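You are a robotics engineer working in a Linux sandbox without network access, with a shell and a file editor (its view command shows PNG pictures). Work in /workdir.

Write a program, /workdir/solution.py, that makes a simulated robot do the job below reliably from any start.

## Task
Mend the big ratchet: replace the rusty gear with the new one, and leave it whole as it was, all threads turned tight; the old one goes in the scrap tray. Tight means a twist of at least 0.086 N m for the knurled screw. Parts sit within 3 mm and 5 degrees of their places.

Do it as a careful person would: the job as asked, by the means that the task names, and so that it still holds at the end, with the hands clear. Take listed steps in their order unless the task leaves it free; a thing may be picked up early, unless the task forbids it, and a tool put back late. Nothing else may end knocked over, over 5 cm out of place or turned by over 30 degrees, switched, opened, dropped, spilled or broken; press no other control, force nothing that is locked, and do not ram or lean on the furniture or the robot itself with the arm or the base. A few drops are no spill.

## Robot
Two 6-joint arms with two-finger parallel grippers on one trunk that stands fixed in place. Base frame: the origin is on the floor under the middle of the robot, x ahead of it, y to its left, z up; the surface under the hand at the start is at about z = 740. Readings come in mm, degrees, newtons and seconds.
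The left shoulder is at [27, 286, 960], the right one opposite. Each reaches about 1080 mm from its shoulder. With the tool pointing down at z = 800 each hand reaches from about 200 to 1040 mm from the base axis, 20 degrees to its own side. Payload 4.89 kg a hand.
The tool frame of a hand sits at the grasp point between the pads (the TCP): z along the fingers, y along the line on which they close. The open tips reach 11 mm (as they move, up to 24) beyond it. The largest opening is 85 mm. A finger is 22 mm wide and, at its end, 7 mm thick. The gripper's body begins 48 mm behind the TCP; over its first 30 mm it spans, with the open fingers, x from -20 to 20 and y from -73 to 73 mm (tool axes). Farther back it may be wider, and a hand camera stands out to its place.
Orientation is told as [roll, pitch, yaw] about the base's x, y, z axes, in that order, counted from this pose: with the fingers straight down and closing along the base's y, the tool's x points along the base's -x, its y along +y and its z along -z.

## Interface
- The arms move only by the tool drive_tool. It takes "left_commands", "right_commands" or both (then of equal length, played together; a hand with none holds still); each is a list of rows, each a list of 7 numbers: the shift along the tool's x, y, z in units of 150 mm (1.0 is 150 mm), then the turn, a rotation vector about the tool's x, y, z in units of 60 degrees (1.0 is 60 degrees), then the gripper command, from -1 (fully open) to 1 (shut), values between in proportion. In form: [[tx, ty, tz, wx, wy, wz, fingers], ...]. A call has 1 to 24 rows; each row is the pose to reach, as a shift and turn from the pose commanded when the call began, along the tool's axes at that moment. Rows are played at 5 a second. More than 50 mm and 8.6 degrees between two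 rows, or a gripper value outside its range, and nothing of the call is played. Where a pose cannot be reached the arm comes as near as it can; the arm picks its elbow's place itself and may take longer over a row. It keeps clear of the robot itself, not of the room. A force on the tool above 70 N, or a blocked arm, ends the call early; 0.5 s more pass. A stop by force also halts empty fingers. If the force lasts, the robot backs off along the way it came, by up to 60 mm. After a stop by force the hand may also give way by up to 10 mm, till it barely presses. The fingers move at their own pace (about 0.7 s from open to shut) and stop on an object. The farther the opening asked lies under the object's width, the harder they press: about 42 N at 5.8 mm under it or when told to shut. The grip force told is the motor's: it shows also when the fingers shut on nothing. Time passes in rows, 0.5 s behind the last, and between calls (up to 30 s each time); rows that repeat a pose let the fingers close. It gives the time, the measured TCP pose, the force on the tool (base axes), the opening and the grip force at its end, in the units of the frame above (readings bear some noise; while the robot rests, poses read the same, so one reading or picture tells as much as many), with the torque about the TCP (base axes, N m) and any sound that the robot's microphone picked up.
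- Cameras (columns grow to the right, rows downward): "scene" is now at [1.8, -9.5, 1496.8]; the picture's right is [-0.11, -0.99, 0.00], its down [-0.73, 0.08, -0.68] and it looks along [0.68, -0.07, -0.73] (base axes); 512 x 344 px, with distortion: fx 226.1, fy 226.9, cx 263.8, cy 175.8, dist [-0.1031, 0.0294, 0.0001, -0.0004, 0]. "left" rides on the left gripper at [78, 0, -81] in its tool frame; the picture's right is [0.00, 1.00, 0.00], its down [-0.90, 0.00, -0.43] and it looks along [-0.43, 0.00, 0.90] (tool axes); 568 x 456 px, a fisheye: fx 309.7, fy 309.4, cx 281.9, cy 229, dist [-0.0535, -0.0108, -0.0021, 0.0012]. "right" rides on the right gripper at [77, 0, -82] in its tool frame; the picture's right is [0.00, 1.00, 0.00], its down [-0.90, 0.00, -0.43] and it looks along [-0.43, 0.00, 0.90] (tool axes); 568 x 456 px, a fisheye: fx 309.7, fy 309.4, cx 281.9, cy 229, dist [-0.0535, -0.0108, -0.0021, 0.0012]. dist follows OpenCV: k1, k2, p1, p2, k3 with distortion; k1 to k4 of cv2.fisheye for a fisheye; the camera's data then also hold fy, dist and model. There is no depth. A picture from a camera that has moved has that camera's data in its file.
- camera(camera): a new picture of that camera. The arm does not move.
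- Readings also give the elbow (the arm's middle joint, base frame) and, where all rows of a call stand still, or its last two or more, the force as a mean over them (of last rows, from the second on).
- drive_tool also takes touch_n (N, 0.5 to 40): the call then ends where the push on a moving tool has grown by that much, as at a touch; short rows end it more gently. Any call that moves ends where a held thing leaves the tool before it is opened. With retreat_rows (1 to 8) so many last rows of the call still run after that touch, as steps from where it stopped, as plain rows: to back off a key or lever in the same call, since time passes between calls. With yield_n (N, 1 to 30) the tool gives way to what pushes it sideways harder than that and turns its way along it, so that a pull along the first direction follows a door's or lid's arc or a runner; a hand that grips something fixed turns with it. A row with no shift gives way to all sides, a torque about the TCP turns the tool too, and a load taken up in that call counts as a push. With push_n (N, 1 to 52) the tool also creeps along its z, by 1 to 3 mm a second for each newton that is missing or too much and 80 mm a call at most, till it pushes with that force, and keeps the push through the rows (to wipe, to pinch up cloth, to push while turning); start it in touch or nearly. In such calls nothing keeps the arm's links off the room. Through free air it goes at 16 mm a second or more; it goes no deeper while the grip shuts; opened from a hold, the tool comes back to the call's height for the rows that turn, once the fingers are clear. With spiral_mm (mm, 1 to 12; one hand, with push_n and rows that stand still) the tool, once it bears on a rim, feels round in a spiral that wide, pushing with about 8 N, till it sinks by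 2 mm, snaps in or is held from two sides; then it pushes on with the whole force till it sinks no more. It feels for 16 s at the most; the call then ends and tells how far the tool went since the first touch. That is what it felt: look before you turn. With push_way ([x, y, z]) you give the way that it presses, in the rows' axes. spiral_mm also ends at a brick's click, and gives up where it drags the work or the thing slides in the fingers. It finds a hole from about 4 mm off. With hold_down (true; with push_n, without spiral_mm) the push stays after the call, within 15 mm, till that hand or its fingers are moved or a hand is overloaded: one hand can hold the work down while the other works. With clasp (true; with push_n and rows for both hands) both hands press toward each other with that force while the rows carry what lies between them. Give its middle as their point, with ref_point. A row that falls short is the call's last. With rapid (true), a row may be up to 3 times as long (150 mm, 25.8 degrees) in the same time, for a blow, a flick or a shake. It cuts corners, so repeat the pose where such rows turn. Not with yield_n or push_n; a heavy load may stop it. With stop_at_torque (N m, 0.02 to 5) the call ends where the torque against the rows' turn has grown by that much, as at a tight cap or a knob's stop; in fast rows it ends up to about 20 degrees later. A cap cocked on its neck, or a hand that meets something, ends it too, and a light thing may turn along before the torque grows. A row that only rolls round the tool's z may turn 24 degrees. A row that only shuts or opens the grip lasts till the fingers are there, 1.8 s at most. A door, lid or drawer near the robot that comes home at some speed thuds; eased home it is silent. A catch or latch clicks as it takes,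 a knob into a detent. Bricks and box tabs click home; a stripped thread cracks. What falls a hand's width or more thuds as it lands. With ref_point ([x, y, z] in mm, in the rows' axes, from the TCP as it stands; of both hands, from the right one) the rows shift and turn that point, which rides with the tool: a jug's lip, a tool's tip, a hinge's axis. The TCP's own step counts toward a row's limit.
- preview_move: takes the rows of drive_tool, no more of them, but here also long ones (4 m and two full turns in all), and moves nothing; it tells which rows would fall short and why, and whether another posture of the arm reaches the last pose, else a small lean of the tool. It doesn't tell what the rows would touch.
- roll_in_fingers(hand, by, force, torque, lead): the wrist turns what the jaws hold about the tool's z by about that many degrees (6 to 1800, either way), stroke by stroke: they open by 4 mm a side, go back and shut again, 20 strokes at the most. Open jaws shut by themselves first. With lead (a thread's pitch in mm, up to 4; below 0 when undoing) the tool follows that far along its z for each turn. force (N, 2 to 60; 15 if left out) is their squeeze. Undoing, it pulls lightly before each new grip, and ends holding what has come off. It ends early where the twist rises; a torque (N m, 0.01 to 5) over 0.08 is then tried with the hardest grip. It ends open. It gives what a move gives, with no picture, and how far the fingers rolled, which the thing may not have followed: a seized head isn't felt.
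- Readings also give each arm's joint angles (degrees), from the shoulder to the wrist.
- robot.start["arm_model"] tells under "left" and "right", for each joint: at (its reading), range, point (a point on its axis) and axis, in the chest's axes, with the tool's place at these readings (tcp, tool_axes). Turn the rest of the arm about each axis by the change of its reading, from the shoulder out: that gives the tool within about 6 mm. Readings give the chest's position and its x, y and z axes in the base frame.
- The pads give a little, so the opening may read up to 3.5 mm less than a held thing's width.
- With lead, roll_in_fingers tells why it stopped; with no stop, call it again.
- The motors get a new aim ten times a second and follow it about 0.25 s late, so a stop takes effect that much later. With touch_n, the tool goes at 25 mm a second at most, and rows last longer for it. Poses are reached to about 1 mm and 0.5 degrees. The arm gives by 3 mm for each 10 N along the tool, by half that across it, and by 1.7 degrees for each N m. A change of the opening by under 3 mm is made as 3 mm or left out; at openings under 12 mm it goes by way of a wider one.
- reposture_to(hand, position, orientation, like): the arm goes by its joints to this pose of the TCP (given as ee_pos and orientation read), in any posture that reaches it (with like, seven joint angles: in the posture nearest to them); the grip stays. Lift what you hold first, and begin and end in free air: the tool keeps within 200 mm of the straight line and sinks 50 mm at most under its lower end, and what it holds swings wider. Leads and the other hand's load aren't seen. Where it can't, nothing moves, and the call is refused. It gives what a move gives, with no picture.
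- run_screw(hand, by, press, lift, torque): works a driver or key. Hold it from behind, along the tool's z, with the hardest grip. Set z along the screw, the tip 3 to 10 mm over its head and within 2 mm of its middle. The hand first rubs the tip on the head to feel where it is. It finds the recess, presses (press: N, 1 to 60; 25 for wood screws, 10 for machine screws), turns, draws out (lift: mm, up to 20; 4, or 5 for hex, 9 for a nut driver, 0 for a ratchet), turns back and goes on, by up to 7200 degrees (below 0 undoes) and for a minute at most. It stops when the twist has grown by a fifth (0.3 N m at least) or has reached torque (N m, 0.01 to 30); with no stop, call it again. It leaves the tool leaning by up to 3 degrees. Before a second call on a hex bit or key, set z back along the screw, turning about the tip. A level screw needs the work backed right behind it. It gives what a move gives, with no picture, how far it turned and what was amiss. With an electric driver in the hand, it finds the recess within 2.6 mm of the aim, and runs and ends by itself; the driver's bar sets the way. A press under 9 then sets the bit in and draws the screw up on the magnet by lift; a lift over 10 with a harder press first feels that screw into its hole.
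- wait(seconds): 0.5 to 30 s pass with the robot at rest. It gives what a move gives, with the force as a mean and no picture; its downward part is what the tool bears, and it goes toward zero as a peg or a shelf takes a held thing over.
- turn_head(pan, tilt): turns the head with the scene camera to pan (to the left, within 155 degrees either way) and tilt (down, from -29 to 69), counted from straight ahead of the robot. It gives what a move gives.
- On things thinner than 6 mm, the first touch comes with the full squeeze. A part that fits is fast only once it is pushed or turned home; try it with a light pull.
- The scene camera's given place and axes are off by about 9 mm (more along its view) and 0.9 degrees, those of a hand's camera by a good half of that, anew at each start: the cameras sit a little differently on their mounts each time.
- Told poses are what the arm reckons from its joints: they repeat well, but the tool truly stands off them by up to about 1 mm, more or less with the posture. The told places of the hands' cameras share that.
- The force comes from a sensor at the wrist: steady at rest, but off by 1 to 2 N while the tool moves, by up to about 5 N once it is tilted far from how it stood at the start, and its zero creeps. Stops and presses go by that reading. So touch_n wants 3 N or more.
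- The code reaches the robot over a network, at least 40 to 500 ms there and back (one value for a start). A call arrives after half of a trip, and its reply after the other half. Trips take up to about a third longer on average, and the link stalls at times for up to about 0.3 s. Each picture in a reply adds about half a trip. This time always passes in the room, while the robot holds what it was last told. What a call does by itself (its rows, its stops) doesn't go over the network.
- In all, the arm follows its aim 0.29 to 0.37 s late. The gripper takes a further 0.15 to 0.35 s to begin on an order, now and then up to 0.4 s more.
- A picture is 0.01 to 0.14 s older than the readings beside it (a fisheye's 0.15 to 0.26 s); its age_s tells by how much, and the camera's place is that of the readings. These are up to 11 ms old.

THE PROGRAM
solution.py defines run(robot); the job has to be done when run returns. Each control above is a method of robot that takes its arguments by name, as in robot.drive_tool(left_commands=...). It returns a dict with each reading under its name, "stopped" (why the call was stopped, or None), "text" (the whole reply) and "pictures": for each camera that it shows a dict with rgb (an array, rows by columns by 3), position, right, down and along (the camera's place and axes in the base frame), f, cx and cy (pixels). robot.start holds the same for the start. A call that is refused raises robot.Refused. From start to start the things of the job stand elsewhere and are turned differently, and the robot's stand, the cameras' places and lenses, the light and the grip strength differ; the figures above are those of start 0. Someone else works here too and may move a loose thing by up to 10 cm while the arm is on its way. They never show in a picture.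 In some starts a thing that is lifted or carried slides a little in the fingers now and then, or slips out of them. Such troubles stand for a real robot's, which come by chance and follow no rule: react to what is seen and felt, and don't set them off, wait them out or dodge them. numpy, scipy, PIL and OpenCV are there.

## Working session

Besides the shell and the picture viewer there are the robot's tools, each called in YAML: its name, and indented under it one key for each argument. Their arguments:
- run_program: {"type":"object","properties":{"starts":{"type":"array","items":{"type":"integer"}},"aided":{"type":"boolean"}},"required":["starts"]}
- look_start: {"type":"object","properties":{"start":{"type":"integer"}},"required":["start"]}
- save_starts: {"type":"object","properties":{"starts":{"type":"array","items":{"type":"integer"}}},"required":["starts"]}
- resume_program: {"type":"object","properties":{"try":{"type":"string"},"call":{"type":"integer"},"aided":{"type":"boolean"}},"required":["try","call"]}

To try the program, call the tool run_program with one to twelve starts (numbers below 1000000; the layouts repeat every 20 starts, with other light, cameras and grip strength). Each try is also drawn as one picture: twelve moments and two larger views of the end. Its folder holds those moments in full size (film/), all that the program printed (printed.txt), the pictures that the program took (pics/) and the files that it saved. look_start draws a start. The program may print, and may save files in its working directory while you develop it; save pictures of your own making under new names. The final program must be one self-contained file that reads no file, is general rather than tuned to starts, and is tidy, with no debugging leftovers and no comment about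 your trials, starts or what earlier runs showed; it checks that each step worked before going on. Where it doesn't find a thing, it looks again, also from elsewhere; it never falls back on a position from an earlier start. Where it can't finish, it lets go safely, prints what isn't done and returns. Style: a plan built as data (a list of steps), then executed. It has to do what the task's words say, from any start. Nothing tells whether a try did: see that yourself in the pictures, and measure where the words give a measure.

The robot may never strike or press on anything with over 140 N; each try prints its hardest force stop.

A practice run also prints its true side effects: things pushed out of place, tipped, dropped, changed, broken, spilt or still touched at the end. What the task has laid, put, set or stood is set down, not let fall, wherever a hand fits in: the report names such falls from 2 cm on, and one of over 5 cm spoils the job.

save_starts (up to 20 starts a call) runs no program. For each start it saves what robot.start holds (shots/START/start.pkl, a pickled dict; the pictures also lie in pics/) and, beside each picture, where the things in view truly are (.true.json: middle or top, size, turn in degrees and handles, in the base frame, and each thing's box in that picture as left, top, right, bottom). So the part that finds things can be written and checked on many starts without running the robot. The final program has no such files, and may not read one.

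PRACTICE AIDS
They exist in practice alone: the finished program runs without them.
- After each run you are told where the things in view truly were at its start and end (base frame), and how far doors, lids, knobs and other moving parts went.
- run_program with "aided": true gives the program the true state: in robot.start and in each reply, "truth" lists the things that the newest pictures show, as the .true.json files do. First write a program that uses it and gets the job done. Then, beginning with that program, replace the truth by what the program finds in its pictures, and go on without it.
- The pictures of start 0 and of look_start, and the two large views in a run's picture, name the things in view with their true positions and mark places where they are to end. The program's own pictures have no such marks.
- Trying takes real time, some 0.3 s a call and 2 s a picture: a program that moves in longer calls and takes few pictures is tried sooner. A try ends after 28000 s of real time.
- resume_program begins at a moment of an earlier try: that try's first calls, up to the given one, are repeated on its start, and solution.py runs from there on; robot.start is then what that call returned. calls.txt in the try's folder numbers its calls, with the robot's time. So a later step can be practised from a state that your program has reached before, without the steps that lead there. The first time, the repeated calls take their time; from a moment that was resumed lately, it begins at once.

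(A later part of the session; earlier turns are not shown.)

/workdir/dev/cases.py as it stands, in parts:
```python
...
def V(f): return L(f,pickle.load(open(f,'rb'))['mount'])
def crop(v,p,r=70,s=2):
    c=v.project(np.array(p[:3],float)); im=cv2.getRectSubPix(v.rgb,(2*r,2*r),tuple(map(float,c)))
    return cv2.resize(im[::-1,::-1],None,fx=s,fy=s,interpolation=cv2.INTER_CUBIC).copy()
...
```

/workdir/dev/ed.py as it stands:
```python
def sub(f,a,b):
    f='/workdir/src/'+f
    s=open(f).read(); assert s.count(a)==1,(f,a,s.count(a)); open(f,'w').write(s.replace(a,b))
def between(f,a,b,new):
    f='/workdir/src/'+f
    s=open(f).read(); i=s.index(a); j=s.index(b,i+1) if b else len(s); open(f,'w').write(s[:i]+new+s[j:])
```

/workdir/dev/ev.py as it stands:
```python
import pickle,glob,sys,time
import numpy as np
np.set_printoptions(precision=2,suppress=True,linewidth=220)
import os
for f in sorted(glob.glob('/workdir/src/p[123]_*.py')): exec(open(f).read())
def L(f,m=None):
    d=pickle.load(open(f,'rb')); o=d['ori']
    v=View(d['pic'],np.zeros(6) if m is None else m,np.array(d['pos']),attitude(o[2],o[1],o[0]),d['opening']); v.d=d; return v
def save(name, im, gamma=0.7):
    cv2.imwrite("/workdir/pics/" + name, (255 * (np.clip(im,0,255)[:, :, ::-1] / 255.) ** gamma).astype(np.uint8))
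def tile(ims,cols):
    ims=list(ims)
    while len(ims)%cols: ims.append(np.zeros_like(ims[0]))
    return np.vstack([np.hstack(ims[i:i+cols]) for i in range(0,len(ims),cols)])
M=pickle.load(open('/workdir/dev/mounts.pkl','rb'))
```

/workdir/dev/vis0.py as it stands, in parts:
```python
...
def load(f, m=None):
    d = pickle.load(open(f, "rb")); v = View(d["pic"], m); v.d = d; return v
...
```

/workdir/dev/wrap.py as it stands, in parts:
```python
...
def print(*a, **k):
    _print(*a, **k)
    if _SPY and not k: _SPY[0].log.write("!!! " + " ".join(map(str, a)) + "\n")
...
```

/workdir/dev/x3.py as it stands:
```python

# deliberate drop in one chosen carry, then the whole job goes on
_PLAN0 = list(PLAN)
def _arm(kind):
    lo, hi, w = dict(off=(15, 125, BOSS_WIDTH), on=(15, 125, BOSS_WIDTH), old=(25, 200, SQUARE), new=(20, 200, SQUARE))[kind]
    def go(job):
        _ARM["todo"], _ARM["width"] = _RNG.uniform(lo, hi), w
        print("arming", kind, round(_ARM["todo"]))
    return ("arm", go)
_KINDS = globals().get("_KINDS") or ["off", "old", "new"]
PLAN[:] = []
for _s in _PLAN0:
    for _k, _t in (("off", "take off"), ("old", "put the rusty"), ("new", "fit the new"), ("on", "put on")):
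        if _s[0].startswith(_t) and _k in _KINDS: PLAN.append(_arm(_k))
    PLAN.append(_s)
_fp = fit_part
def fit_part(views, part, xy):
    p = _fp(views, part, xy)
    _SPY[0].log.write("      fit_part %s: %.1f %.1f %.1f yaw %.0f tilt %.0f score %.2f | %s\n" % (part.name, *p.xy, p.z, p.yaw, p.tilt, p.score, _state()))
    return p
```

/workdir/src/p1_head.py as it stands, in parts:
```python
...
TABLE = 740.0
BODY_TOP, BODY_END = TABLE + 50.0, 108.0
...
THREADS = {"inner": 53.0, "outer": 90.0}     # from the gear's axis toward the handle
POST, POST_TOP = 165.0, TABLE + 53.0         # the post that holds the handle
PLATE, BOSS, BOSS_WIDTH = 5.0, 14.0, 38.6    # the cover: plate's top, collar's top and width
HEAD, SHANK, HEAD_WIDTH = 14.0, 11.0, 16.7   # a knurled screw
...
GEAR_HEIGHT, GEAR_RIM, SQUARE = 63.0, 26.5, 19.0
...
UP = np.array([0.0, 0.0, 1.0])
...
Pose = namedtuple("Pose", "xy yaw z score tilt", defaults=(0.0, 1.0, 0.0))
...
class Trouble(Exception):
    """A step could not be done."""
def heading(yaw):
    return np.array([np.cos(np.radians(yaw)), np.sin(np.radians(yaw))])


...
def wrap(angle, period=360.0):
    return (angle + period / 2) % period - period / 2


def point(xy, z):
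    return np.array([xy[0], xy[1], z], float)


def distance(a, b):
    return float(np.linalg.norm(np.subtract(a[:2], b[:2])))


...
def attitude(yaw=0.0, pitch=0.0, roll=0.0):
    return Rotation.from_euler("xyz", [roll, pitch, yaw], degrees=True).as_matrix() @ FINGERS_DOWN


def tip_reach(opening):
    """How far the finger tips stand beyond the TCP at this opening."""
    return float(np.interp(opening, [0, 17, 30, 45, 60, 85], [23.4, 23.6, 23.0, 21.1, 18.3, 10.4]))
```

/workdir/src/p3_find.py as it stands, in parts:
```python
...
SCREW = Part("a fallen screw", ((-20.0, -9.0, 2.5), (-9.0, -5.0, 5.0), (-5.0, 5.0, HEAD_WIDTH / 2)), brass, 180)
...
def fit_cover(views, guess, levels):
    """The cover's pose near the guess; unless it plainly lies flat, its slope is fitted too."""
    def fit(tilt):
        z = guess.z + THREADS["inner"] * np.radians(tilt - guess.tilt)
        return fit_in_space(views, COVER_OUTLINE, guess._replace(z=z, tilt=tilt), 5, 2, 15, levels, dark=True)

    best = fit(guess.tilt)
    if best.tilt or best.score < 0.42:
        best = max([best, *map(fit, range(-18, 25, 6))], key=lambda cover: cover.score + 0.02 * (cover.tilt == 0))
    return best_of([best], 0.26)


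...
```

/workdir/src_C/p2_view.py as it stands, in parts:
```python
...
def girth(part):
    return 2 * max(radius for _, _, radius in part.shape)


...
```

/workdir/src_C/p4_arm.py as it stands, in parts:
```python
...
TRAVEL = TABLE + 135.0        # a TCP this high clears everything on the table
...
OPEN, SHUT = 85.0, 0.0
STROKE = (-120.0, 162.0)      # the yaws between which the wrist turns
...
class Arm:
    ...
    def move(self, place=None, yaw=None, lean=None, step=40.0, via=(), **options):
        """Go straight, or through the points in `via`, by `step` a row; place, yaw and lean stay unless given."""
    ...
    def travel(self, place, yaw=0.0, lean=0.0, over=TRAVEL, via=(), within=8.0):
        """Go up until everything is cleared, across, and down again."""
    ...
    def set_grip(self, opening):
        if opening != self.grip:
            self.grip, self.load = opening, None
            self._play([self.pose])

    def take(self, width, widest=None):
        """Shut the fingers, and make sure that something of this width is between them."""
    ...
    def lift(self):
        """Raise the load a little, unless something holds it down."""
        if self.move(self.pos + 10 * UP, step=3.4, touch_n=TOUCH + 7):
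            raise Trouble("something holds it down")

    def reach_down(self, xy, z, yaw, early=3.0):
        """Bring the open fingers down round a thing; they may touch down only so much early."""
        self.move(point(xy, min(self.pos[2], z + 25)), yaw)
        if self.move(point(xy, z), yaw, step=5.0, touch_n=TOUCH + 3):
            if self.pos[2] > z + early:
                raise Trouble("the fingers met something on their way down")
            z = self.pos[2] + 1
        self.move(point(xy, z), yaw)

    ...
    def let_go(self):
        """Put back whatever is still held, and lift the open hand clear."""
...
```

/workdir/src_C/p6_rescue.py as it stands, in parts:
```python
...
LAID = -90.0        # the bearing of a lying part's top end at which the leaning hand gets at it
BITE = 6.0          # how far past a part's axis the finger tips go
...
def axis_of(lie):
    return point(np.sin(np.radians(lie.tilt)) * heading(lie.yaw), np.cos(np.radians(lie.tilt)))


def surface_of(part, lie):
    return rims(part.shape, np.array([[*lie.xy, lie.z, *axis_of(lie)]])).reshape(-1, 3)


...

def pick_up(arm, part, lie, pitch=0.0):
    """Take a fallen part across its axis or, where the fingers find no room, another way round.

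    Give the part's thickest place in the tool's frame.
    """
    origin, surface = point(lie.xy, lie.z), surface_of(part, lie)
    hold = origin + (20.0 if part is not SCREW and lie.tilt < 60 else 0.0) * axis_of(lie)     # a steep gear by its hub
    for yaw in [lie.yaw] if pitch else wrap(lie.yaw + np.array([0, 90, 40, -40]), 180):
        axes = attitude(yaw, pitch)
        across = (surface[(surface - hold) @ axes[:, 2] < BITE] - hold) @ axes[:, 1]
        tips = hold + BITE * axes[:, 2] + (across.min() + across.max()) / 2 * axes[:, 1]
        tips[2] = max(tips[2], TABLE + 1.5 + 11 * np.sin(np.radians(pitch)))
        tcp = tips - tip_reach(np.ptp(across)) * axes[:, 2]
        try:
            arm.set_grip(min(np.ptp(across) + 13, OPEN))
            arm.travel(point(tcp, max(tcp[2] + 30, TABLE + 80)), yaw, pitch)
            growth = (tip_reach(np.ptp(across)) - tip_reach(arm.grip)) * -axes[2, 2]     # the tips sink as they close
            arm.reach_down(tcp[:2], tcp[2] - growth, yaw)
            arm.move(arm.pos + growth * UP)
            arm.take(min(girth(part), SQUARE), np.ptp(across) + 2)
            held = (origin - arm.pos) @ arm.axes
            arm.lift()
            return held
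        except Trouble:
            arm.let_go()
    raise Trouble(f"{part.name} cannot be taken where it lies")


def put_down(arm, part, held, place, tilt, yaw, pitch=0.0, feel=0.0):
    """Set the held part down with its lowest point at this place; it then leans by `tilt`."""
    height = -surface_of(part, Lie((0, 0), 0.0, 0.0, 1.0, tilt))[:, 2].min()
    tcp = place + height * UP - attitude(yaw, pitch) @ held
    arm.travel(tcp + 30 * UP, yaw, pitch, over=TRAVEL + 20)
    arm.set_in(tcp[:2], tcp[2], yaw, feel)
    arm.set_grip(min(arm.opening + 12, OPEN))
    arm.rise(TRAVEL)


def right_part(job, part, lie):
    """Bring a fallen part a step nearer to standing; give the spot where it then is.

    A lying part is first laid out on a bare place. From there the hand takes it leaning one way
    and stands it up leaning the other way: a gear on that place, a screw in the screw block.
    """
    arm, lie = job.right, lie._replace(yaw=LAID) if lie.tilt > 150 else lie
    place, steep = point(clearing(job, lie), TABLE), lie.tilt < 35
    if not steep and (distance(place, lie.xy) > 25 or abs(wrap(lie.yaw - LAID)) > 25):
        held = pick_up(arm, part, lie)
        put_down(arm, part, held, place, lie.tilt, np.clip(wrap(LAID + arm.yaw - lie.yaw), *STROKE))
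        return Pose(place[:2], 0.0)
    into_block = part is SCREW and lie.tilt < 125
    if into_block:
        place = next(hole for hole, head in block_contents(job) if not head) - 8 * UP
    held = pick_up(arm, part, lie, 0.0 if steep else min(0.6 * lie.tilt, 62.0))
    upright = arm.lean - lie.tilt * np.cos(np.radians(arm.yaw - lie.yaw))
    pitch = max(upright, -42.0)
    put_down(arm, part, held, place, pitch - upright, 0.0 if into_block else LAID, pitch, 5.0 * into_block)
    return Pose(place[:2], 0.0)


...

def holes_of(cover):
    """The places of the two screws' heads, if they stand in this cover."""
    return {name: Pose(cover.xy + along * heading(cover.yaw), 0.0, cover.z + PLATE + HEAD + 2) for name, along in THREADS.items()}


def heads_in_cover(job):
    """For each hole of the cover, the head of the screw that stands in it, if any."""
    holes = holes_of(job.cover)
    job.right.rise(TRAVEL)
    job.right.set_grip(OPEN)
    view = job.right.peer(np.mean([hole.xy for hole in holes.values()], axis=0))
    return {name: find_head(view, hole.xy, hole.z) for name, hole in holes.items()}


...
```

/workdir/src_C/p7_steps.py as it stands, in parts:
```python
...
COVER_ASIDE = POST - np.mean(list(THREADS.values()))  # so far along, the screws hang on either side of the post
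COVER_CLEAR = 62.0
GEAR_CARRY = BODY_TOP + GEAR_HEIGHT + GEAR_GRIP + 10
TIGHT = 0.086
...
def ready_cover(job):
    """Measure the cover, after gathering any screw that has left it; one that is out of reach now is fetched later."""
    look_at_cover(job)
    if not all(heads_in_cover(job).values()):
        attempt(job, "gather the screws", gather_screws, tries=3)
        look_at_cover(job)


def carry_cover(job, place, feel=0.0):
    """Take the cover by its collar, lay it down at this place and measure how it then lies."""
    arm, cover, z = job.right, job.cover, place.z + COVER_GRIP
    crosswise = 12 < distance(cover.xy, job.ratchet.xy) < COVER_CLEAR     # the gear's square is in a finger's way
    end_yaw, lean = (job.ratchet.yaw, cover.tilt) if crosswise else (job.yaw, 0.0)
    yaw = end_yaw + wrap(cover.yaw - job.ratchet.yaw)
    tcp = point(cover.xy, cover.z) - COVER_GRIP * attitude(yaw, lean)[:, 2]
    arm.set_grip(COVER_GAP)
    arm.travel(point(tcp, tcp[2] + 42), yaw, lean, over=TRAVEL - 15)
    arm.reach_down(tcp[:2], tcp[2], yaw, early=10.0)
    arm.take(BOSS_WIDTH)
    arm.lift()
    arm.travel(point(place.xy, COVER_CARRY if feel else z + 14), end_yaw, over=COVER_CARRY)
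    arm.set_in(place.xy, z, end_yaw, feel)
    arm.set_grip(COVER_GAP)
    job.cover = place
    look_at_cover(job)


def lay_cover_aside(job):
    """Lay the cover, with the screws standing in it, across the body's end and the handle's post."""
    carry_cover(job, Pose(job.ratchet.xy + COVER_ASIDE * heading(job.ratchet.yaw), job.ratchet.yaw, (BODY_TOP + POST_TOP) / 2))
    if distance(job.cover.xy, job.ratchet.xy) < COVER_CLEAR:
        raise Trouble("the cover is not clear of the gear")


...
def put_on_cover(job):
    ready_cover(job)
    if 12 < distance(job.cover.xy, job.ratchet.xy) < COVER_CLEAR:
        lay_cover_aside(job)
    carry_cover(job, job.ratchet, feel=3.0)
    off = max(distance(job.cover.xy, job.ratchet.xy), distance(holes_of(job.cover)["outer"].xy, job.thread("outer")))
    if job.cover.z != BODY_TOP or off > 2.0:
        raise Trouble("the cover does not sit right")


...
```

```bash
cd /workdir; python3 - <<'E'
import sys; sys.path.insert(0,'/workdir/dev')
from ed import *
sub('p3_find.py','if best.tilt or best.score < 0.42:','if abs(best.tilt) > 5 or best.score < 0.42:')
sub('p3_find.py','key=lambda cover: cover.score + 0.02 * (cover.tilt == 0))','key=lambda cover: cover.score - 0.02 * (abs(cover.tilt) > 5))')
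sub('p4_arm.py','''        self.move(point(xy, min(self.pos[2], z + 25)), yaw)
''','''        self.move(point(xy, self.pos[2] - 5), yaw)
''')
between('p6_rescue.py','def pick_up','def put_down','''def pick_up(arm, part, lie, pitch=0.0):
    """Take a fallen part across its axis or, where the fingers find no room, with the pads' edge or another way round.

    Give the part's thickest place in the tool's frame.
    """
    origin, surface = point(lie.xy, lie.z), surface_of(part, lie)
    hold = origin + (20.0 if part is not SCREW and lie.tilt < 60 else 0.0) * axis_of(lie)     # a steep gear by its hub
    ways = [(wrap(lie.yaw + turn, 180), 0.0, shift) for shift in (0, 8, -8) for turn in (0, 90, 40, -40)]
    ways += [(0.0, -35.0, 0)] * (part is SCREW)
    for yaw, lean, shift in [(lie.yaw, pitch, 0)] if pitch else ways:
        axes = attitude(yaw, lean)
        across = (surface[(surface - hold) @ axes[:, 2] < BITE] - hold) @ axes[:, 1]
        tips = hold + axes @ (shift, (across.min() + across.max()) / 2, BITE)
        tips[2] = max(tips[2], TABLE + 1.5 + 11 * abs(np.sin(np.radians(lean))))
        tcp = tips - tip_reach(np.ptp(across)) * axes[:, 2]
        try:
            arm.set_grip(min(np.ptp(across) + 13, OPEN))
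            arm.travel(point(tcp, TRAVEL), yaw, lean)
            growth = (tip_reach(np.ptp(across)) - tip_reach(arm.grip)) * -axes[2, 2]     # the tips sink as they close
            arm.reach_down(tcp[:2], tcp[2] - growth, yaw)
            arm.move(arm.pos + growth * UP)
            arm.take(min(girth(part), SQUARE), np.ptp(across) + 2)
            held = (origin - arm.pos) @ arm.axes
            arm.lift()
            return held
        except Trouble:
            arm.let_go()
    raise Trouble(f"{part.name} cannot be taken where it lies")


''')
sub('p6_rescue.py','np.clip(wrap(LAID + arm.yaw - lie.yaw), *STROKE))','np.clip(wrap(LAID + arm.yaw - lie.yaw), *STROKE), arm.lean)')
between('p6_rescue.py','def holes_of','def heads_in_cover','''def holes_of(cover):
    """The places of the two screws' heads, if they stand in this cover."""
    tops = {name: (along + 1j * (PLATE + HEAD + 1)) * np.exp(-1j * np.radians(cover.tilt)) for name, along in THREADS.items()}
    return {name: Pose(cover.xy + top.real * heading(cover.yaw), 0.0, cover.z + top.imag) for name, top in tops.items()}


''')
sub('p7_steps.py','gather_screws, tries=3)','gather_screws, tries=2)')
sub('p7_steps.py','''    crosswise = 12 < distance(cover.xy, job.ratchet.xy) < COVER_CLEAR     # the gear's square is in a finger's way
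''','''    crosswise = beside_gear(job) or abs(cover.tilt) > 7
''')
sub('p7_steps.py','''def carry_cover(''','''def beside_gear(job):
    """Does the cover lie so that the gear's square is in a finger's way?"""
    return 12 < distance(job.cover.xy, job.ratchet.xy) < COVER_CLEAR


def carry_cover(''')
sub('p7_steps.py','''    if 12 < distance(job.cover.xy, job.ratchet.xy) < COVER_CLEAR:
''','''    if beside_gear(job):
''')
sub('p7_steps.py','''    carry_cover(job, Pose(job.ratchet.xy + COVER_ASIDE * heading(job.ratchet.yaw), job.ratchet.yaw, (BODY_TOP + POST_TOP) / 2))
''','''    carry_cover(job, job.ratchet._replace(xy=job.ratchet.xy + COVER_ASIDE * heading(job.ratchet.yaw), tilt=ASIDE_TILT))
''')
sub('p7_steps.py','''COVER_CLEAR = 62.0
''','''ASIDE_TILT = -3.0                                     # the post is a little higher than the body
COVER_CLEAR = 62.0
''')
sub('p1_head.py','''POST, POST_TOP = 165.0, TABLE + 53.0         # the post that holds the handle
''','''POST = 165.0                                 # from there to the post that holds the handle
''')
E
grep -n "POST_TOP\|TRAY_RIM\|GEAR_RIM\|SHANK\|CAMERA_IN_TOOL\|BOSS\b" src/*.py
```

```text
src/p1_head.py:20:PLATE, BOSS, BOSS_WIDTH = 5.0, 14.0, 38.6    # the cover: plate's top, collar's top and width
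src/p1_head.py:21:HEAD, SHANK, HEAD_WIDTH = 14.0, 11.0, 16.7   # a knurled screw
src/p1_head.py:23:GEAR_HEIGHT, GEAR_RIM, SQUARE = 63.0, 26.5, 19.0
src/p1_head.py:26:TRAY_FLOOR, TRAY_RIM = TABLE + 4.0, TABLE + 32.0
src/p1_head.py:30:CAMERA_IN_TOOL = np.array([77.5, 0.0, -81.5])
src/p3_find.py:123:    plan = whole_map(view, TRAY_RIM)
```

```bash
cd /workdir; python3 - <<'E'
import sys; sys.path.insert(0,'/workdir/dev')
from ed import *
sub('p1_head.py','''PLATE, BOSS, BOSS_WIDTH = 5.0, 14.0, 38.6    # the cover: plate's top, collar's top and width
HEAD, SHANK, HEAD_WIDTH = 14.0, 11.0, 16.7   # a knurled screw
''','''PLATE, BOSS_WIDTH = 5.0, 38.6                # the cover's thickness, and the width of its collar
HEAD, HEAD_WIDTH = 14.0, 16.7                # a knurled screw
''')
sub('p1_head.py','GEAR_HEIGHT, GEAR_RIM, SQUARE = 63.0, 26.5, 19.0','GEAR_HEIGHT, SQUARE = 63.0, 19.0')
sub('p1_head.py','CAMERA_IN_TOOL = np.array([77.5, 0.0, -81.5])\n','')
sub('p6_rescue.py','HEAD + 1))','HEAD + 2))')
E
echo '_KINDS=["off","old","new","on"]' > dev/k4.py; dev/build.sh dev dev/drop.py dev/k4.py dev/x3.py
```

```text
1348 solution.py
```

run_program:
  starts: [40,41,47,48,52,55]
  aided: true

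```text
start 40: the program ran to its end; ended at 702 s after 415 calls; force stops 0; side effects: none; picture: runs/029_start40/film.png
truly, at the start (base frame, mm): new gear middle [573.0, -103.0, 771.0], turned -9.0 degrees; ratchet cover middle [730.0, -127.0, 797.0], turned -90.0 degrees; knurled screw middle [730.0, -143.0, 796.0], turned -90.0 degrees; knurled screw middle [730.0, -180.0, 796.0], turned -90.0 degrees; rusty gear middle [730.0, -90.0, 794.0], turned -90.0 degrees; scrap top [678.0, 71.0, 744.0], turned -66.0 degrees; screw block middle [615.0, -340.0, 750.0], turned -90.0 degrees; scrap tray middle [678.0, 71.0, 756.0], turned -66.0 degrees; gear block middle [605.0, -220.0, 746.0], turned -90.0 degrees
truly, at the end (base frame, mm): new gear middle [573.0, -103.0, 771.0], turned -9.0 degrees; ratchet cover middle [667.0, -159.0, 761.0], turned -61.0 degrees; knurled screw middle [672.0, -173.0, 764.0], turned 62.0 degrees; knurled screw middle [615.0, -318.0, 761.0], turned 134.0 degrees; rusty gear middle [730.0, -90.0, 794.0], turned -90.0 degrees; scrap top [678.0, 71.0, 744.0], turned -66.0 degrees; scrap tray middle [678.0, 71.0, 756.0], turned -66.0 degrees; leaflet middle [951.0, -106.0, 873.0], turned -102.0 degrees
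arming off 88
DROP of width 38.6 at [ 730.3 -159.7  859.3]
Trying to take off the cover: it slipped out of the fingers
Trying to take off the cover: the cover is nowhere to be seen
Trying to take off the cover: the cover is nowhere to be seen
Trying to take off the cover: the cover is nowhere to be seen
Trying to take off the cover: the cover is nowhere to be seen
Trying to take off the cover: the cover is nowhere to be seen
Not done: take off the cover; calibrate the left camera; arm; put the rusty gear in the scrap tray; arm; fit the new gear; arm; put on the cover; start the inner screw; start the outer screw; tighten the outer screw; tighten the inner screw; square up the new gear; look the ratchet over
calls 415

start 41: the program ran to its end; ended at 884 s after 537 calls; force stops 0; side effects: none; picture: runs/029_start41/film.png
truly, at the start (base frame, mm): new gear middle [755.0, -177.0, 771.0], turned 87.0 degrees; ratchet cover middle [680.0, -77.0, 797.0], turned -90.0 degrees; knurled screw middle [680.0, -93.0, 796.0], turned -90.0 degrees; knurled screw middle [680.0, -130.0, 796.0], turned -90.0 degrees; rusty gear middle [680.0, -40.0, 794.0], turned -90.0 degrees; scrap top [654.0, 181.0, 744.0], turned -104.0 degrees; scrap tray middle [654.0, 181.0, 756.0], turned -104.0 degrees; screw block middle [565.0, -290.0, 750.0], turned -90.0 degrees; gear block middle [555.0, -170.0, 746.0], turned -90.0 degrees; leaflet middle [920.0, -123.0, 873.0], turned -96.0 degrees
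truly, at the end (base frame, mm): new gear middle [680.0, -39.0, 795.0], turned 90.0 degrees; ratchet cover middle [680.0, -76.0, 797.0], turned -90.0 degrees; knurled screw middle [680.0, -93.0, 796.0], turned -162.0 degrees; knurled screw middle [680.0, -130.0, 796.0], turned -155.0 degrees; rusty gear middle [665.0, 192.0, 763.0], turned 96.0 degrees; scrap top [654.0, 181.0, 744.0], turned -104.0 degrees; screw block middle [565.0, -290.0, 750.0], turned -90.0 degrees; gear block middle [555.0, -170.0, 746.0], turned -90.0 degrees; scrap tray middle [654.0, 181.0, 756.0], turned -104.0 degrees
arming off 37
DROP of width 38.6 at [680.4 -40.1 860.6]
Trying to take off the cover: it slipped out of the fingers
arming old 56
DROP of width 19.0 at [674.   15.4 868.3]
Trying to put the rusty gear in the scrap tray: it slipped out of the fingers
arming new 22
DROP of width 19.0 at [ 755.3 -177.2  868.9]
Trying to fit the new gear: it slipped out of the fingers
arming on 74
DROP of width 38.6 at [679.8 -63.3 860. ]
Trying to put on the cover: it slipped out of the fingers
The ratchet is mended, and the rusty gear is in the scrap tray.
calls 537

start 47: the program ran to its end; ended at 1018 s after 596 calls; force stops 0; side effects: none; picture: runs/029_start47/film.png
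truly, at the start (base frame, mm): new gear middle [516.0, 37.0, 771.0], turned -81.0 degrees; ratchet cover middle [630.0, 23.0, 797.0], turned -90.0 degrees; knurled screw middle [630.0, 7.0, 796.0], turned -90.0 degrees; knurled screw middle [630.0, -30.0, 796.0], turned -90.0 degrees; rusty gear middle [630.0, 60.0, 794.0], turned -90.0 degrees; scrap top [576.0, 247.0, 744.0], turned -65.0 degrees; scrap tray middle [576.0, 247.0, 756.0], turned -65.0 degrees; screw block middle [515.0, -190.0, 750.0], turned -90.0 degrees; gear block middle [505.0, -70.0, 746.0], turned -90.0 degrees; leaflet middle [808.0, 13.0, 873.0], turned -93.0 degrees
truly, at the end (base frame, mm): new gear middle [630.0, 60.0, 795.0], turned -90.0 degrees; ratchet cover middle [630.0, 23.0, 797.0], turned -90.0 degrees; knurled screw middle [630.0, 7.0, 796.0], turned -163.0 degrees; knurled screw middle [630.0, -30.0, 796.0], turned -170.0 degrees; rusty gear middle [535.0, 265.0, 763.0], turned -162.0 degrees; scrap top [575.0, 247.0, 744.0], turned -66.0 degrees; scrap tray middle [575.0, 247.0, 756.0], turned -66.0 degrees; screw block middle [515.0, -190.0, 750.0], turned -90.0 degrees; gear block middle [505.0, -70.0, 746.0], turned -90.0 degrees
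arming off 25
DROP of width 38.6 at [630.2  60.7 859.9]
Trying to take off the cover: it slipped out of the fingers
arming old 146
DROP of width 19.0 at [592.1 194.  868.2]
Trying to put the rusty gear in the scrap tray: it slipped out of the fingers
arming new 114
Trying to fit the new gear: the gear is no longer where it was seen
DROP of width 19.0 at [560.   59.4 868.8]
Trying to fit the new gear: it slipped out of the fingers
arming on 77
DROP of width 38.6 at [630.1  36.  859.7]
Trying to put on the cover: it slipped out of the fingers
The ratchet is mended, and the rusty gear is in the scrap tray.
calls 596

start 48: the program ran to its end; ended at 1021 s after 639 calls; force stops 0; side effects: none; picture: runs/029_start48/film.png
truly, at the start (base frame, mm): new gear middle [571.0, -31.0, 771.0], turned -36.0 degrees; ratchet cover middle [730.0, -27.0, 797.0], turned -90.0 degrees; knurled screw middle [730.0, -43.0, 796.0], turned -90.0 degrees; knurled screw middle [730.0, -80.0, 796.0], turned -90.0 degrees; rusty gear middle [730.0, 10.0, 794.0], turned -90.0 degrees; scrap top [711.0, 227.0, 744.0], turned -72.0 degrees; screw block middle [615.0, -240.0, 750.0], turned -90.0 degrees; gear block middle [605.0, -120.0, 746.0], turned -90.0 degrees; scrap tray middle [711.0, 227.0, 756.0], turned -72.0 degrees
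truly, at the end (base frame, mm): new gear middle [730.0, 10.0, 795.0], turned 0.0 degrees; ratchet cover middle [730.0, -27.0, 797.0], turned -90.0 degrees; knurled screw middle [730.0, -43.0, 796.0], turned -82.0 degrees; knurled screw middle [730.0, -80.0, 796.0], turned 160.0 degrees; rusty gear middle [718.0, 225.0, 766.0], turned 24.0 degrees; scrap top [710.0, 232.0, 744.0], turned -73.0 degrees; screw block middle [615.0, -241.0, 750.0], turned -91.0 degrees; scrap tray middle [710.0, 232.0, 756.0], turned -73.0 degrees; gear block middle [605.0, -120.0, 746.0], turned -90.0 degrees
arming off 22
DROP of width 38.6 at [729.3  10.6 859.6]
Trying to take off the cover: it slipped out of the fingers
arming old 152
DROP of width 19.0 at [715.  173.4 868.4]
Trying to put the rusty gear in the scrap tray: it slipped out of the fingers
arming new 157
DROP of width 19.0 at [659.3   9.6 867.6]
Trying to fit the new gear: it slipped out of the fingers
arming on 123
DROP of width 38.6 at [729.2  10.1 860.9]
Trying to put on the cover: it slipped out of the fingers
The ratchet is mended, and the rusty gear is in the scrap tray.
calls 639

start 52: the program ran to its end; ended at 1033 s after 633 calls; force stops 0; side effects: none; picture: runs/029_start52/film.png
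truly, at the start (base frame, mm): new gear middle [512.0, -26.0, 771.0], turned -171.0 degrees; ratchet cover middle [730.0, -27.0, 797.0], turned -90.0 degrees; knurled screw middle [730.0, -43.0, 796.0], turned -90.0 degrees; knurled screw middle [730.0, -80.0, 796.0], turned -90.0 degrees; rusty gear middle [730.0, 10.0, 794.0], turned -90.0 degrees; scrap top [745.0, 234.0, 744.0], turned -53.0 degrees; screw block middle [615.0, -240.0, 750.0], turned -90.0 degrees; gear block middle [605.0, -120.0, 746.0], turned -90.0 degrees; leaflet middle [896.0, -120.0, 873.0], turned -89.0 degrees; scrap tray middle [745.0, 234.0, 756.0], turned -53.0 degrees
truly, at the end (base frame, mm): new gear middle [730.0, 10.0, 795.0], turned 0.0 degrees; ratchet cover middle [662.0, -79.0, 756.0], turned -95.0 degrees; knurled screw middle [631.0, -81.0, 747.0], turned 123.0 degrees; knurled screw middle [615.0, -218.0, 761.0], turned -166.0 degrees; rusty gear middle [746.0, 203.0, 765.0], turned 78.0 degrees; scrap top [745.0, 234.0, 744.0], turned -53.0 degrees; scrap tray middle [745.0, 234.0, 756.0], turned -53.0 degrees; gear block middle [593.0, -121.0, 746.0], turned -78.0 degrees; leaflet middle [907.0, -117.0, 873.0], turned -88.0 degrees
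arming off 58
DROP of width 38.6 at [730.  -37.  860.6]
Trying to take off the cover: it slipped out of the fingers
arming old 47
DROP of width 19.0 at [733.7  66.3 868.4]
Trying to put the rusty gear in the scrap tray: it slipped out of the fingers
arming new 94
DROP of width 19.0 at [585.7  -8.4 867.6]
Trying to fit the new gear: it slipped out of the fingers
arming on 83
DROP of width 38.6 at [730.4 -13.3 859.7]
Trying to put on the cover: it slipped out of the fingers
Trying to put on the cover: the cover is nowhere to be seen
Trying to put on the cover: the cover is nowhere to be seen
Trying to put on the cover: the cover is nowhere to be seen
Trying to put on the cover: the cover is nowhere to be seen
Trying to put on the cover: the cover is nowhere to be seen
Not done: put on the cover; start the inner screw; start the outer screw; tighten the outer screw; tighten the inner screw; square up the new gear; look the ratchet over
calls 633

start 55: the program ran to its end; ended at 1164 s after 634 calls; force stops 0; side effects: none; picture: runs/029_start55/film.png
truly, at the start (base frame, mm): new gear middle [665.0, -174.0, 779.0], turned -74.0 degrees; ratchet cover middle [780.0, -77.0, 797.0], turned -90.0 degrees; knurled screw middle [780.0, -93.0, 796.0], turned -90.0 degrees; knurled screw middle [780.0, -130.0, 796.0], turned -90.0 degrees; rusty gear middle [780.0, -40.0, 794.0], turned -90.0 degrees; scrap top [636.0, 10.0, 744.0], turned 91.0 degrees; screw block middle [665.0, -290.0, 750.0], turned -90.0 degrees; gear block middle [665.0, -174.0, 746.0], turned -74.0 degrees; scrap tray middle [636.0, 10.0, 756.0], turned 91.0 degrees
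truly, at the end (base frame, mm): new gear middle [780.0, -40.0, 795.0], turned -180.0 degrees; ratchet cover middle [780.0, -76.0, 797.0], turned -89.0 degrees; knurled screw middle [780.0, -93.0, 796.0], turned -58.0 degrees; knurled screw middle [780.0, -130.0, 796.0], turned 179.0 degrees; rusty gear middle [649.0, 1.0, 766.0], turned -117.0 degrees; scrap top [630.0, 12.0, 744.0], turned 89.0 degrees; screw block middle [672.0, -293.0, 750.0], turned -92.0 degrees; gear block middle [665.0, -174.0, 746.0], turned -74.0 degrees
arming off 21
DROP of width 38.6 at [780.5 -40.6 860. ]
Trying to take off the cover: it slipped out of the fingers
arming old 47
DROP of width 19.0 at [732.5 -23.9 870. ]
Trying to put the rusty gear in the scrap tray: it slipped out of the fingers
arming new 192
DROP of width 19.0 at [709.9 -41.3 867.9]
Trying to fit the new gear: it slipped out of the fingers
arming on 113
DROP of width 38.6 at [778.7 -40.5 860.6]
Trying to put on the cover: it slipped out of the fingers
The ratchet is mended, and the rusty gear is in the scrap tray.
calls 634
```

```bash
cd /workdir; for s in 40 52; do echo == $s; grep -n "DROP\|\[cover\|!!!" runs/029_start$s/log.txt | sed 's/ F\[.*op[0-9.\/]*//' | cut -c1-250 | tail -22; done
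```

```text
== 40
138:!!! arming off 88
158:147 251.3 take_off_cover>lay_cover_aside>carry_cover>take>set_grip r 1 p[730.4, -89.2, 818.5] o[-0.1, -0.1, 0.2]  [cover 730 -126 797 y-90 t0] [screw2 730 -180 802 y8 t0]
159:148 252.6 take_off_cover>lay_cover_aside>carry_cover>lift r 3{'touch_n': 12.0} p[730.3, -89.0, 828.2] o[-0.3, -0.2, 0.2]  [cover 730 -126 807 y-90 t0] [screw1 730 -143 807 y4 t0] [screw2 730 -180 807 y8 t0] [rusty gear 730 -90 795 y-90 t0]
160:149 254.9 take_off_cover>lay_cover_aside>carry_cover r 8 p[730.3, -159.7, 859.3] o[-0.2, -0.2, 0.3]  [cover 730 -161 813 y-90 t19] [screw1 730 -178 808 y4 t32] [screw2 729 -227 794 y-5 t95] [rusty gear 730 -90 794 y-90 t0]
161:!!! DROP of width 38.6 at [ 730.3 -159.7  859.3]
162:!!! Trying to take off the cover: it slipped out of the fingers
276:239 414.6 take_off_cover>ready_cover>gather_screws>right_part>pick_up>reach_down r 12{'touch_n': 8.0} p[730.8, -226.0, 812.6] o[-0.4, 0.0, 76.7]  [cover 701 -161 796 y-70 t67] [screw1 704 -177 794 y155 t91] [screw2 721 -229 794 y1 t99]
277:240 415.6 take_off_cover>ready_cover>gather_screws>right_part>pick_up>reach_down r 1 p[730.9, -226.2, 814.6] o[0.1, 0.1, 76.7]  [cover 667 -159 761 y-61 t17] [screw1 672 -173 764 y62 t41] [screw2 721 -229 792 y12 t87]
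478:!!! Trying to take off the cover: the cover is nowhere to be seen
604:!!! Trying to take off the cover: the cover is nowhere to be seen
729:!!! Trying to take off the cover: the cover is nowhere to be seen
854:!!! Trying to take off the cover: the cover is nowhere to be seen
980:!!! Trying to take off the cover: the cover is nowhere to be seen
981:!!! Not done: take off the cover; calibrate the left camera; arm; put the rusty gear in the scrap tray; arm; fit the new gear; arm; put on the cover; start the inner screw; start the outer screw; tighten the outer screw; tighten the inner screw; 
982:!!! calls 415
== 52
385:324 562.5 take_off_cover>lay_cover_aside>carry_cover>lift r 4{'touch_n': 12.0} p[729.9, -27.3, 853.5] o[0.2, 18.0, -90.0]  [cover 730 -57 821 y-90 t19] [screw1 730 -72 815 y6 t19]
386:325 564.7 take_off_cover>lay_cover_aside>carry_cover r 7 p[730.5, -84.8, 832.9] o[-0.2, 0.1, -89.4]  [cover 731 -123 811 y-89 t1] [screw1 731 -139 810 y7 t1]
387:326 567.3 take_off_cover>lay_cover_aside>carry_cover>set_in r 12{'touch_n': 5.0} p[730.6, -83.2, 819.3] o[0.0, -0.2, -89.5] 0 (right hand): the force on the tool changed by as much as was asked; the [cover 731 -121 800 y-90 t3] [screw1 731 -138 8
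419:!!! arming old 47
444:!!! DROP of width 19.0 at [733.7  66.3 868.4]
445:!!! Trying to put the rusty gear in the scrap tray: it slipped out of the fingers
474:!!! arming new 94
494:!!! DROP of width 19.0 at [585.7  -8.4 867.6]
495:!!! Trying to fit the new gear: it slipped out of the fingers
552:!!! arming on 83
587:522 838.7 put_on_cover>carry_cover>take>set_grip r 1 p[731.0, -84.2, 819.9] o[-0.2, 0.0, 0.9]  [cover 731 -122 800 y-90 t3] [screw1 731 -137 800 y7 t3]
588:523 840.3 put_on_cover>carry_cover>lift r 3{'touch_n': 12.0} p[730.6, -84.7, 826.9] o[0.4, 0.1, 1.0]  [cover 731 -122 807 y-90 t2] [screw1 731 -137 807 y7 t2]
589:524 842.6 put_on_cover>carry_cover r 8 p[730.4, -13.3, 859.7] o[-0.3, 0.1, 0.4]  [cover 662 -79 756 y-95 t24] [screw1 631 -81 747 y123 t68] [gear block 593 -121 746 y-78 t0]
590:!!! DROP of width 38.6 at [730.4 -13.3 859.7]
591:!!! Trying to put on the cover: it slipped out of the fingers
719:!!! Trying to put on the cover: the cover is nowhere to be seen
844:!!! Trying to put on the cover: the cover is nowhere to be seen
969:!!! Trying to put on the cover: the cover is nowhere to be seen
1094:!!! Trying to put on the cover: the cover is nowhere to be seen
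1219:!!! Trying to put on the cover: the cover is nowhere to be seen
1220:!!! Not done: put on the cover; start the inner screw; start the outer screw; tighten the outer screw; tighten the inner screw; square up the new gear; look the ratchet over
1221:!!! calls 633
```

```bash
cd /workdir; grep -n "survey r camera" runs/029_start40/log.txt | tail -6 | cut -c1-120; grep -n "survey r camera" runs/029_start52/log.txt | tail -6 | cut -c1-120; grep -n "inspect_cover>peer r camera" runs/029_start52/log.txt | tail -1 | cut -c1-150; python3 dev/lg.py 029_start40 236 241; python3 - <<'E'
import pickle,glob
last=None
for f in sorted(glob.glob('/workdir/runs/029_start52/v*.pkl')):
    d=pickle.load(open(f,'rb')); t=d['truth']; t=t['things'] if isinstance(t,dict) else t
    for x in t or []:
        if x['name']=='leaflet' and x.get('centre')!=last: last=x.get('centre'); print(f[-8:],d['where'],d['pos'],d['ori'],last)
E
```

```text
875:400 678.1 take_off_cover>ready_cover>look_at_cover>survey r camera p[591.2, -60.6, 1000.1] o[-0.1, 8.1, -0.1] F[0.1,
893:403 682.4 take_off_cover>ready_cover>look_at_cover>survey r camera p[689.2, -9.9, 1000.1] o[-0.1, 8.1, -0.1] F[0.1, 
911:406 687.3 take_off_cover>ready_cover>look_at_cover>survey r camera p[690.2, -239.9, 1000.4] o[-0.1, 8.1, -0.1] F[0.0
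929:409 692.0 take_off_cover>ready_cover>look_at_cover>survey r camera p[500.7, -249.6, 999.5] o[-0.1, 8.1, -0.1] F[0.5,
947:412 697.3 take_off_cover>ready_cover>look_at_cover>survey r camera p[500.3, 130.6, 1000.9] o[-0.1, 8.1, -0.1] F[0.4,
964:415 702.0 take_off_cover>ready_cover>look_at_cover>survey r camera p[673.7, 166.3, 1000.0] o[0.1, 7.9, -0.1] F[0.4, 
1115:618 1007.2 put_on_cover>ready_cover>look_at_cover>survey r camera p[590.1, -60.2, 999.4] o[-0.2, 8.2, 0.0] F[-0.6, 
1133:621 1012.0 put_on_cover>ready_cover>look_at_cover>survey r camera p[690.1, -10.2, 1000.0] o[-0.2, 8.2, 0.0] F[-0.8,
1151:624 1017.3 put_on_cover>ready_cover>look_at_cover>survey r camera p[690.3, -239.7, 1000.1] o[-0.2, 8.2, 0.0] F[-0.8
1169:627 1022.3 put_on_cover>ready_cover>look_at_cover>survey r camera p[500.3, -249.9, 999.2] o[-0.2, 8.2, 0.0] F[-0.1,
1186:630 1028.0 put_on_cover>ready_cover>look_at_cover>survey r camera p[499.8, 130.1, 1000.2] o[-0.2, 8.2, 0.0] F[-0.6,
1203:633 1033.0 put_on_cover>ready_cover>look_at_cover>survey r camera p[673.3, 166.3, 1000.0] o[0.0, 8.0, 0.1] F[-0.5, 
1096:615 1001.7 put_on_cover>ready_cover>look_at_cover>inspect_cover>peer r camera p[767.0, -137.9, 875.6] o[-0.2, 15.1, 0.1] F[-0.3, -0.5, 0.6] T-0.0
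237 right_part>pick_up r 13 p[730.9,-226.1,875.0] o0,0,76 F-0,0,-0 op32.7/0.2
238 pick_up>reach_down r 1 p[731.0,-226.0,870.2] o0,0,76 F0,0,-0 op32.7/0.0
239 pick_up>reach_down r 12{touch_n: 8.0} p[730.8,-226.0,812.6] o-0,0,77 F0,-0,1 op32.7/0.5  [cover 701 -161 796 y-70 t67] [screw1 704 -177 794 y155 t91] [screw2 721 -229 794 y1 t99]
240 pick_up>reach_down r 1 p[730.9,-226.2,814.6] o0,0,77 F-0,0,-0 op32.7/0.2  [cover 667 -159 761 y-61 t17] [screw1 672 -173 764 y62 t41] [screw2 721 -229 792 y12 t87]
241 right_part>pick_up r 1 p[730.7,-226.0,815.8] o0,0,77 F-0,0,0 op32.7/0.3  [screw2 721 -229 791 y13 t84]
v004.pkl find_the_ratchet>survey [589.9, -59.5, 999.8] [0.0, 8.0, -0.1] [896.0, -120.0, 873.0]
v225.pkl take_off_cover>ready_cover>gather_screws>block_contents>look_at_block>look_at>peer [650.5, -240.3, 874.8] [0.5, 15.0, 0.2] [907.0, -117.0, 873.0]
```

```bash
cd /workdir; python3 dev/lg.py 029_start52 170 226 "." | grep -v "camera\|fit " | cut -c1-170 | head -50; cd dev; python3 - <<'E'
from cases import *
ims=[]
for r,n in (('40',400),('40',406),('40',409),('52',618),('52',615),('52',627)):
    v=V('/workdir/runs/029_start%s/v%d.pkl'%(r,n)); t=v.d['known']['ratchet cover']; ims.append(crop(v,t,100,2))
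save('m.png',tile(ims,3))
E
```

```text
      fit_part a fallen screw: 761.5 -100.2 759.2 yaw -172 tilt 40 score 0.86 |   [screw1 730 -73 807 y6 t19] [screw2 791 -186 747 y-22 t68] 
171 look_for>survey r 9 p[589.0,-60.1,999.7] o-0,8,0 F0,-0,0 op85.1/0.1
174 inspect_part>peer r 6 p[805.0,-79.9,884.0] o0,7,-1 F-1,-0,-0 op85.1/0.0
177 look_for>inspect_part r 7 p[757.0,-101.2,860.6] o-0,0,-50 F-0,-0,0 op85.1/0.0
180 look_for>inspect_part r 5 p[757.3,-101.8,860.5] o-0,-0,50 F-1,-0,0 op85.1/0.1
      fit_part a fallen screw: 759.8 -100.4 760.4 yaw 176 tilt 47 score 0.80 |   [screw1 730 -73 807 y6 t19] [screw2 791 -186 747 y-22 t68] 
183 inspect_part>rise r 1 p[757.0,-101.7,874.2] o0,-0,50 F-1,0,0 op85.1/0.0
184 inspect_part>peer r 7 p[813.1,-182.8,885.3] o-0,10,-0 F-0,-0,0 op85.1/0.1
187 look_for>inspect_part r 7 p[786.9,-191.6,859.1] o-0,-0,-50 F-0,-0,0 op85.1/0.1
190 look_for>inspect_part r 5 p[787.9,-192.1,860.4] o-0,0,50 F-1,0,0 op85.1/0.0
      fit_part a fallen screw: 791.1 -191.5 747.7 yaw -60 tilt 159 score 1.50 |   [screw1 730 -73 807 y6 t19] [screw2 791 -186 747 y-22 t68] 
193 clearing>survey r 11 p[480.4,-50.1,1001.0] o0,8,-0 F-0,-0,0 op85.1/0.1
196 pick_up>set_grip r 1 p[480.4,-50.1,1001.0] o0,8,-0 F-0,-0,0 op30.1/0.1
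197 right_part>pick_up r 12 p[791.5,-191.0,875.0] o-0,0,-90 F-0,0,0 op30.1/0.0
198 pick_up>reach_down r 1 p[791.9,-192.1,869.9] o0,0,-90 F-1,-0,0 op30.1/0.0
199 pick_up>reach_down r 22{touch_n: 8.0} p[791.6,-191.9,791.7] o0,0,-90 F-1,-0,0 op30.1/0.1 TOUCH 
200 let_go>rise r 3 p[791.0,-192.1,874.5] o0,0,-90 F-0,-0,0 op30.1/0.0
201 pick_up>set_grip r 1 p[790.9,-191.9,874.9] o0,0,-90 F-1,-0,-0 op33.3/0.0
202 right_part>pick_up r 4 p[791.2,-191.9,875.0] o-0,0,0 F-0,-0,-0 op33.3/0.1
203 pick_up>reach_down r 1 p[791.3,-191.4,869.7] o-0,0,-0 F-1,-0,0 op33.3/0.1
204 pick_up>reach_down r 22{touch_n: 8.0} p[790.4,-191.7,765.0] o-0,0,-0 F-1,-0,1 op33.3/0.2  [screw2 791 -187 747 y-22 t68]
205 pick_up>reach_down r 1 p[791.5,-191.3,764.0] o-0,0,-0 F-2,-0,0 op33.3/0.1  [screw2 791 -187 747 y-23 t68]
206 right_part>pick_up r 1 p[791.5,-191.3,764.0] o-0,0,-0 F-1,-0,0 op33.3/0.2
207 take>set_grip r 1 p[791.5,-191.3,764.1] o-0,0,-0 F-1,-0,0 op26.2/34.6  [screw2 791 -190 747 y-25 t68]
208 pick_up>take r 3 p[791.5,-191.3,764.1] o-0,0,-0 F-0,0,0 op26.2/34.8
209 let_go>set_grip r 1 p[791.5,-191.3,764.1] o-0,0,-0 F-1,-0,0 op38.1/0.0
210 let_go>rise r 4 p[792.2,-191.3,876.0] o-0,-0,-0 F-1,-0,0 op38.1/0.1
211 pick_up>set_grip r 1 p[792.3,-191.3,875.9] o-0,-0,-0 F-1,-0,0 op31.4/0.1
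212 right_part>pick_up r 4 p[791.3,-191.1,874.9] o-0,-0,-50 F-0,0,0 op31.4/0.1
213 pick_up>reach_down r 1 p[791.2,-191.5,869.5] o-0,-0,-50 F-0,-0,0 op31.4/0.1
214 pick_up>reach_down r 21{touch_n: 8.0} p[789.9,-192.1,767.2] o-0,-0,-50 F-2,-1,2 op31.7/0.0 TOUCH 
215 pick_up>reach_down r 1 p[790.8,-191.7,768.3] o-0,-0,-50 F-2,-1,1 op31.4/0.0
216 right_part>pick_up r 1 p[791.5,-190.7,769.6] o-0,-0,-50 F-2,-2,1 op31.4/0.2
217 take>set_grip r 1 p[791.9,-190.8,770.5] o0,-0,-50 F-0,-1,4 op19.5/34.5  [screw2 795 -187 747 y-26 t65]
218 pick_up>lift r 3{touch_n: 12.0} p[791.2,-190.7,779.5] o-0,-0,-50 F0,-0,-0 op19.5/34.9  [screw2 795 -187 756 y-26 t65]
219 right_part>put_down r 20 p[516.1,-195.7,801.5] o-0,0,-50 F-0,-0,1 op19.5/34.5  [screw2 520 -192 778 y-26 t65]
220 put_down>set_in r 19{touch_n: 5.0} p[516.6,-195.1,770.5] o0,-0,-50 F-0,-0,0 op19.5/34.8 TOUCH [screw2 520 -191 747 y-26 t66]
221 put_down>set_grip r 1 p[516.5,-195.1,770.5] o0,-0,-50 F-1,-0,1 op31.4/0.0  [screw2 521 -192 747 y-26 t67]
222 put_down>rise r 3 p[515.9,-195.0,874.4] o0,-0,-50 F-0,0,-0 op31.4/0.2
223 look_at>peer r 7 p[650.5,-240.1,875.2] o0,15,0 F0,0,1 op31.4/0.1
226 inspect_part>set_grip r 1 p[650.5,-240.3,874.8] o0,15,0 F0,0,0 op85.1/0.1
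```

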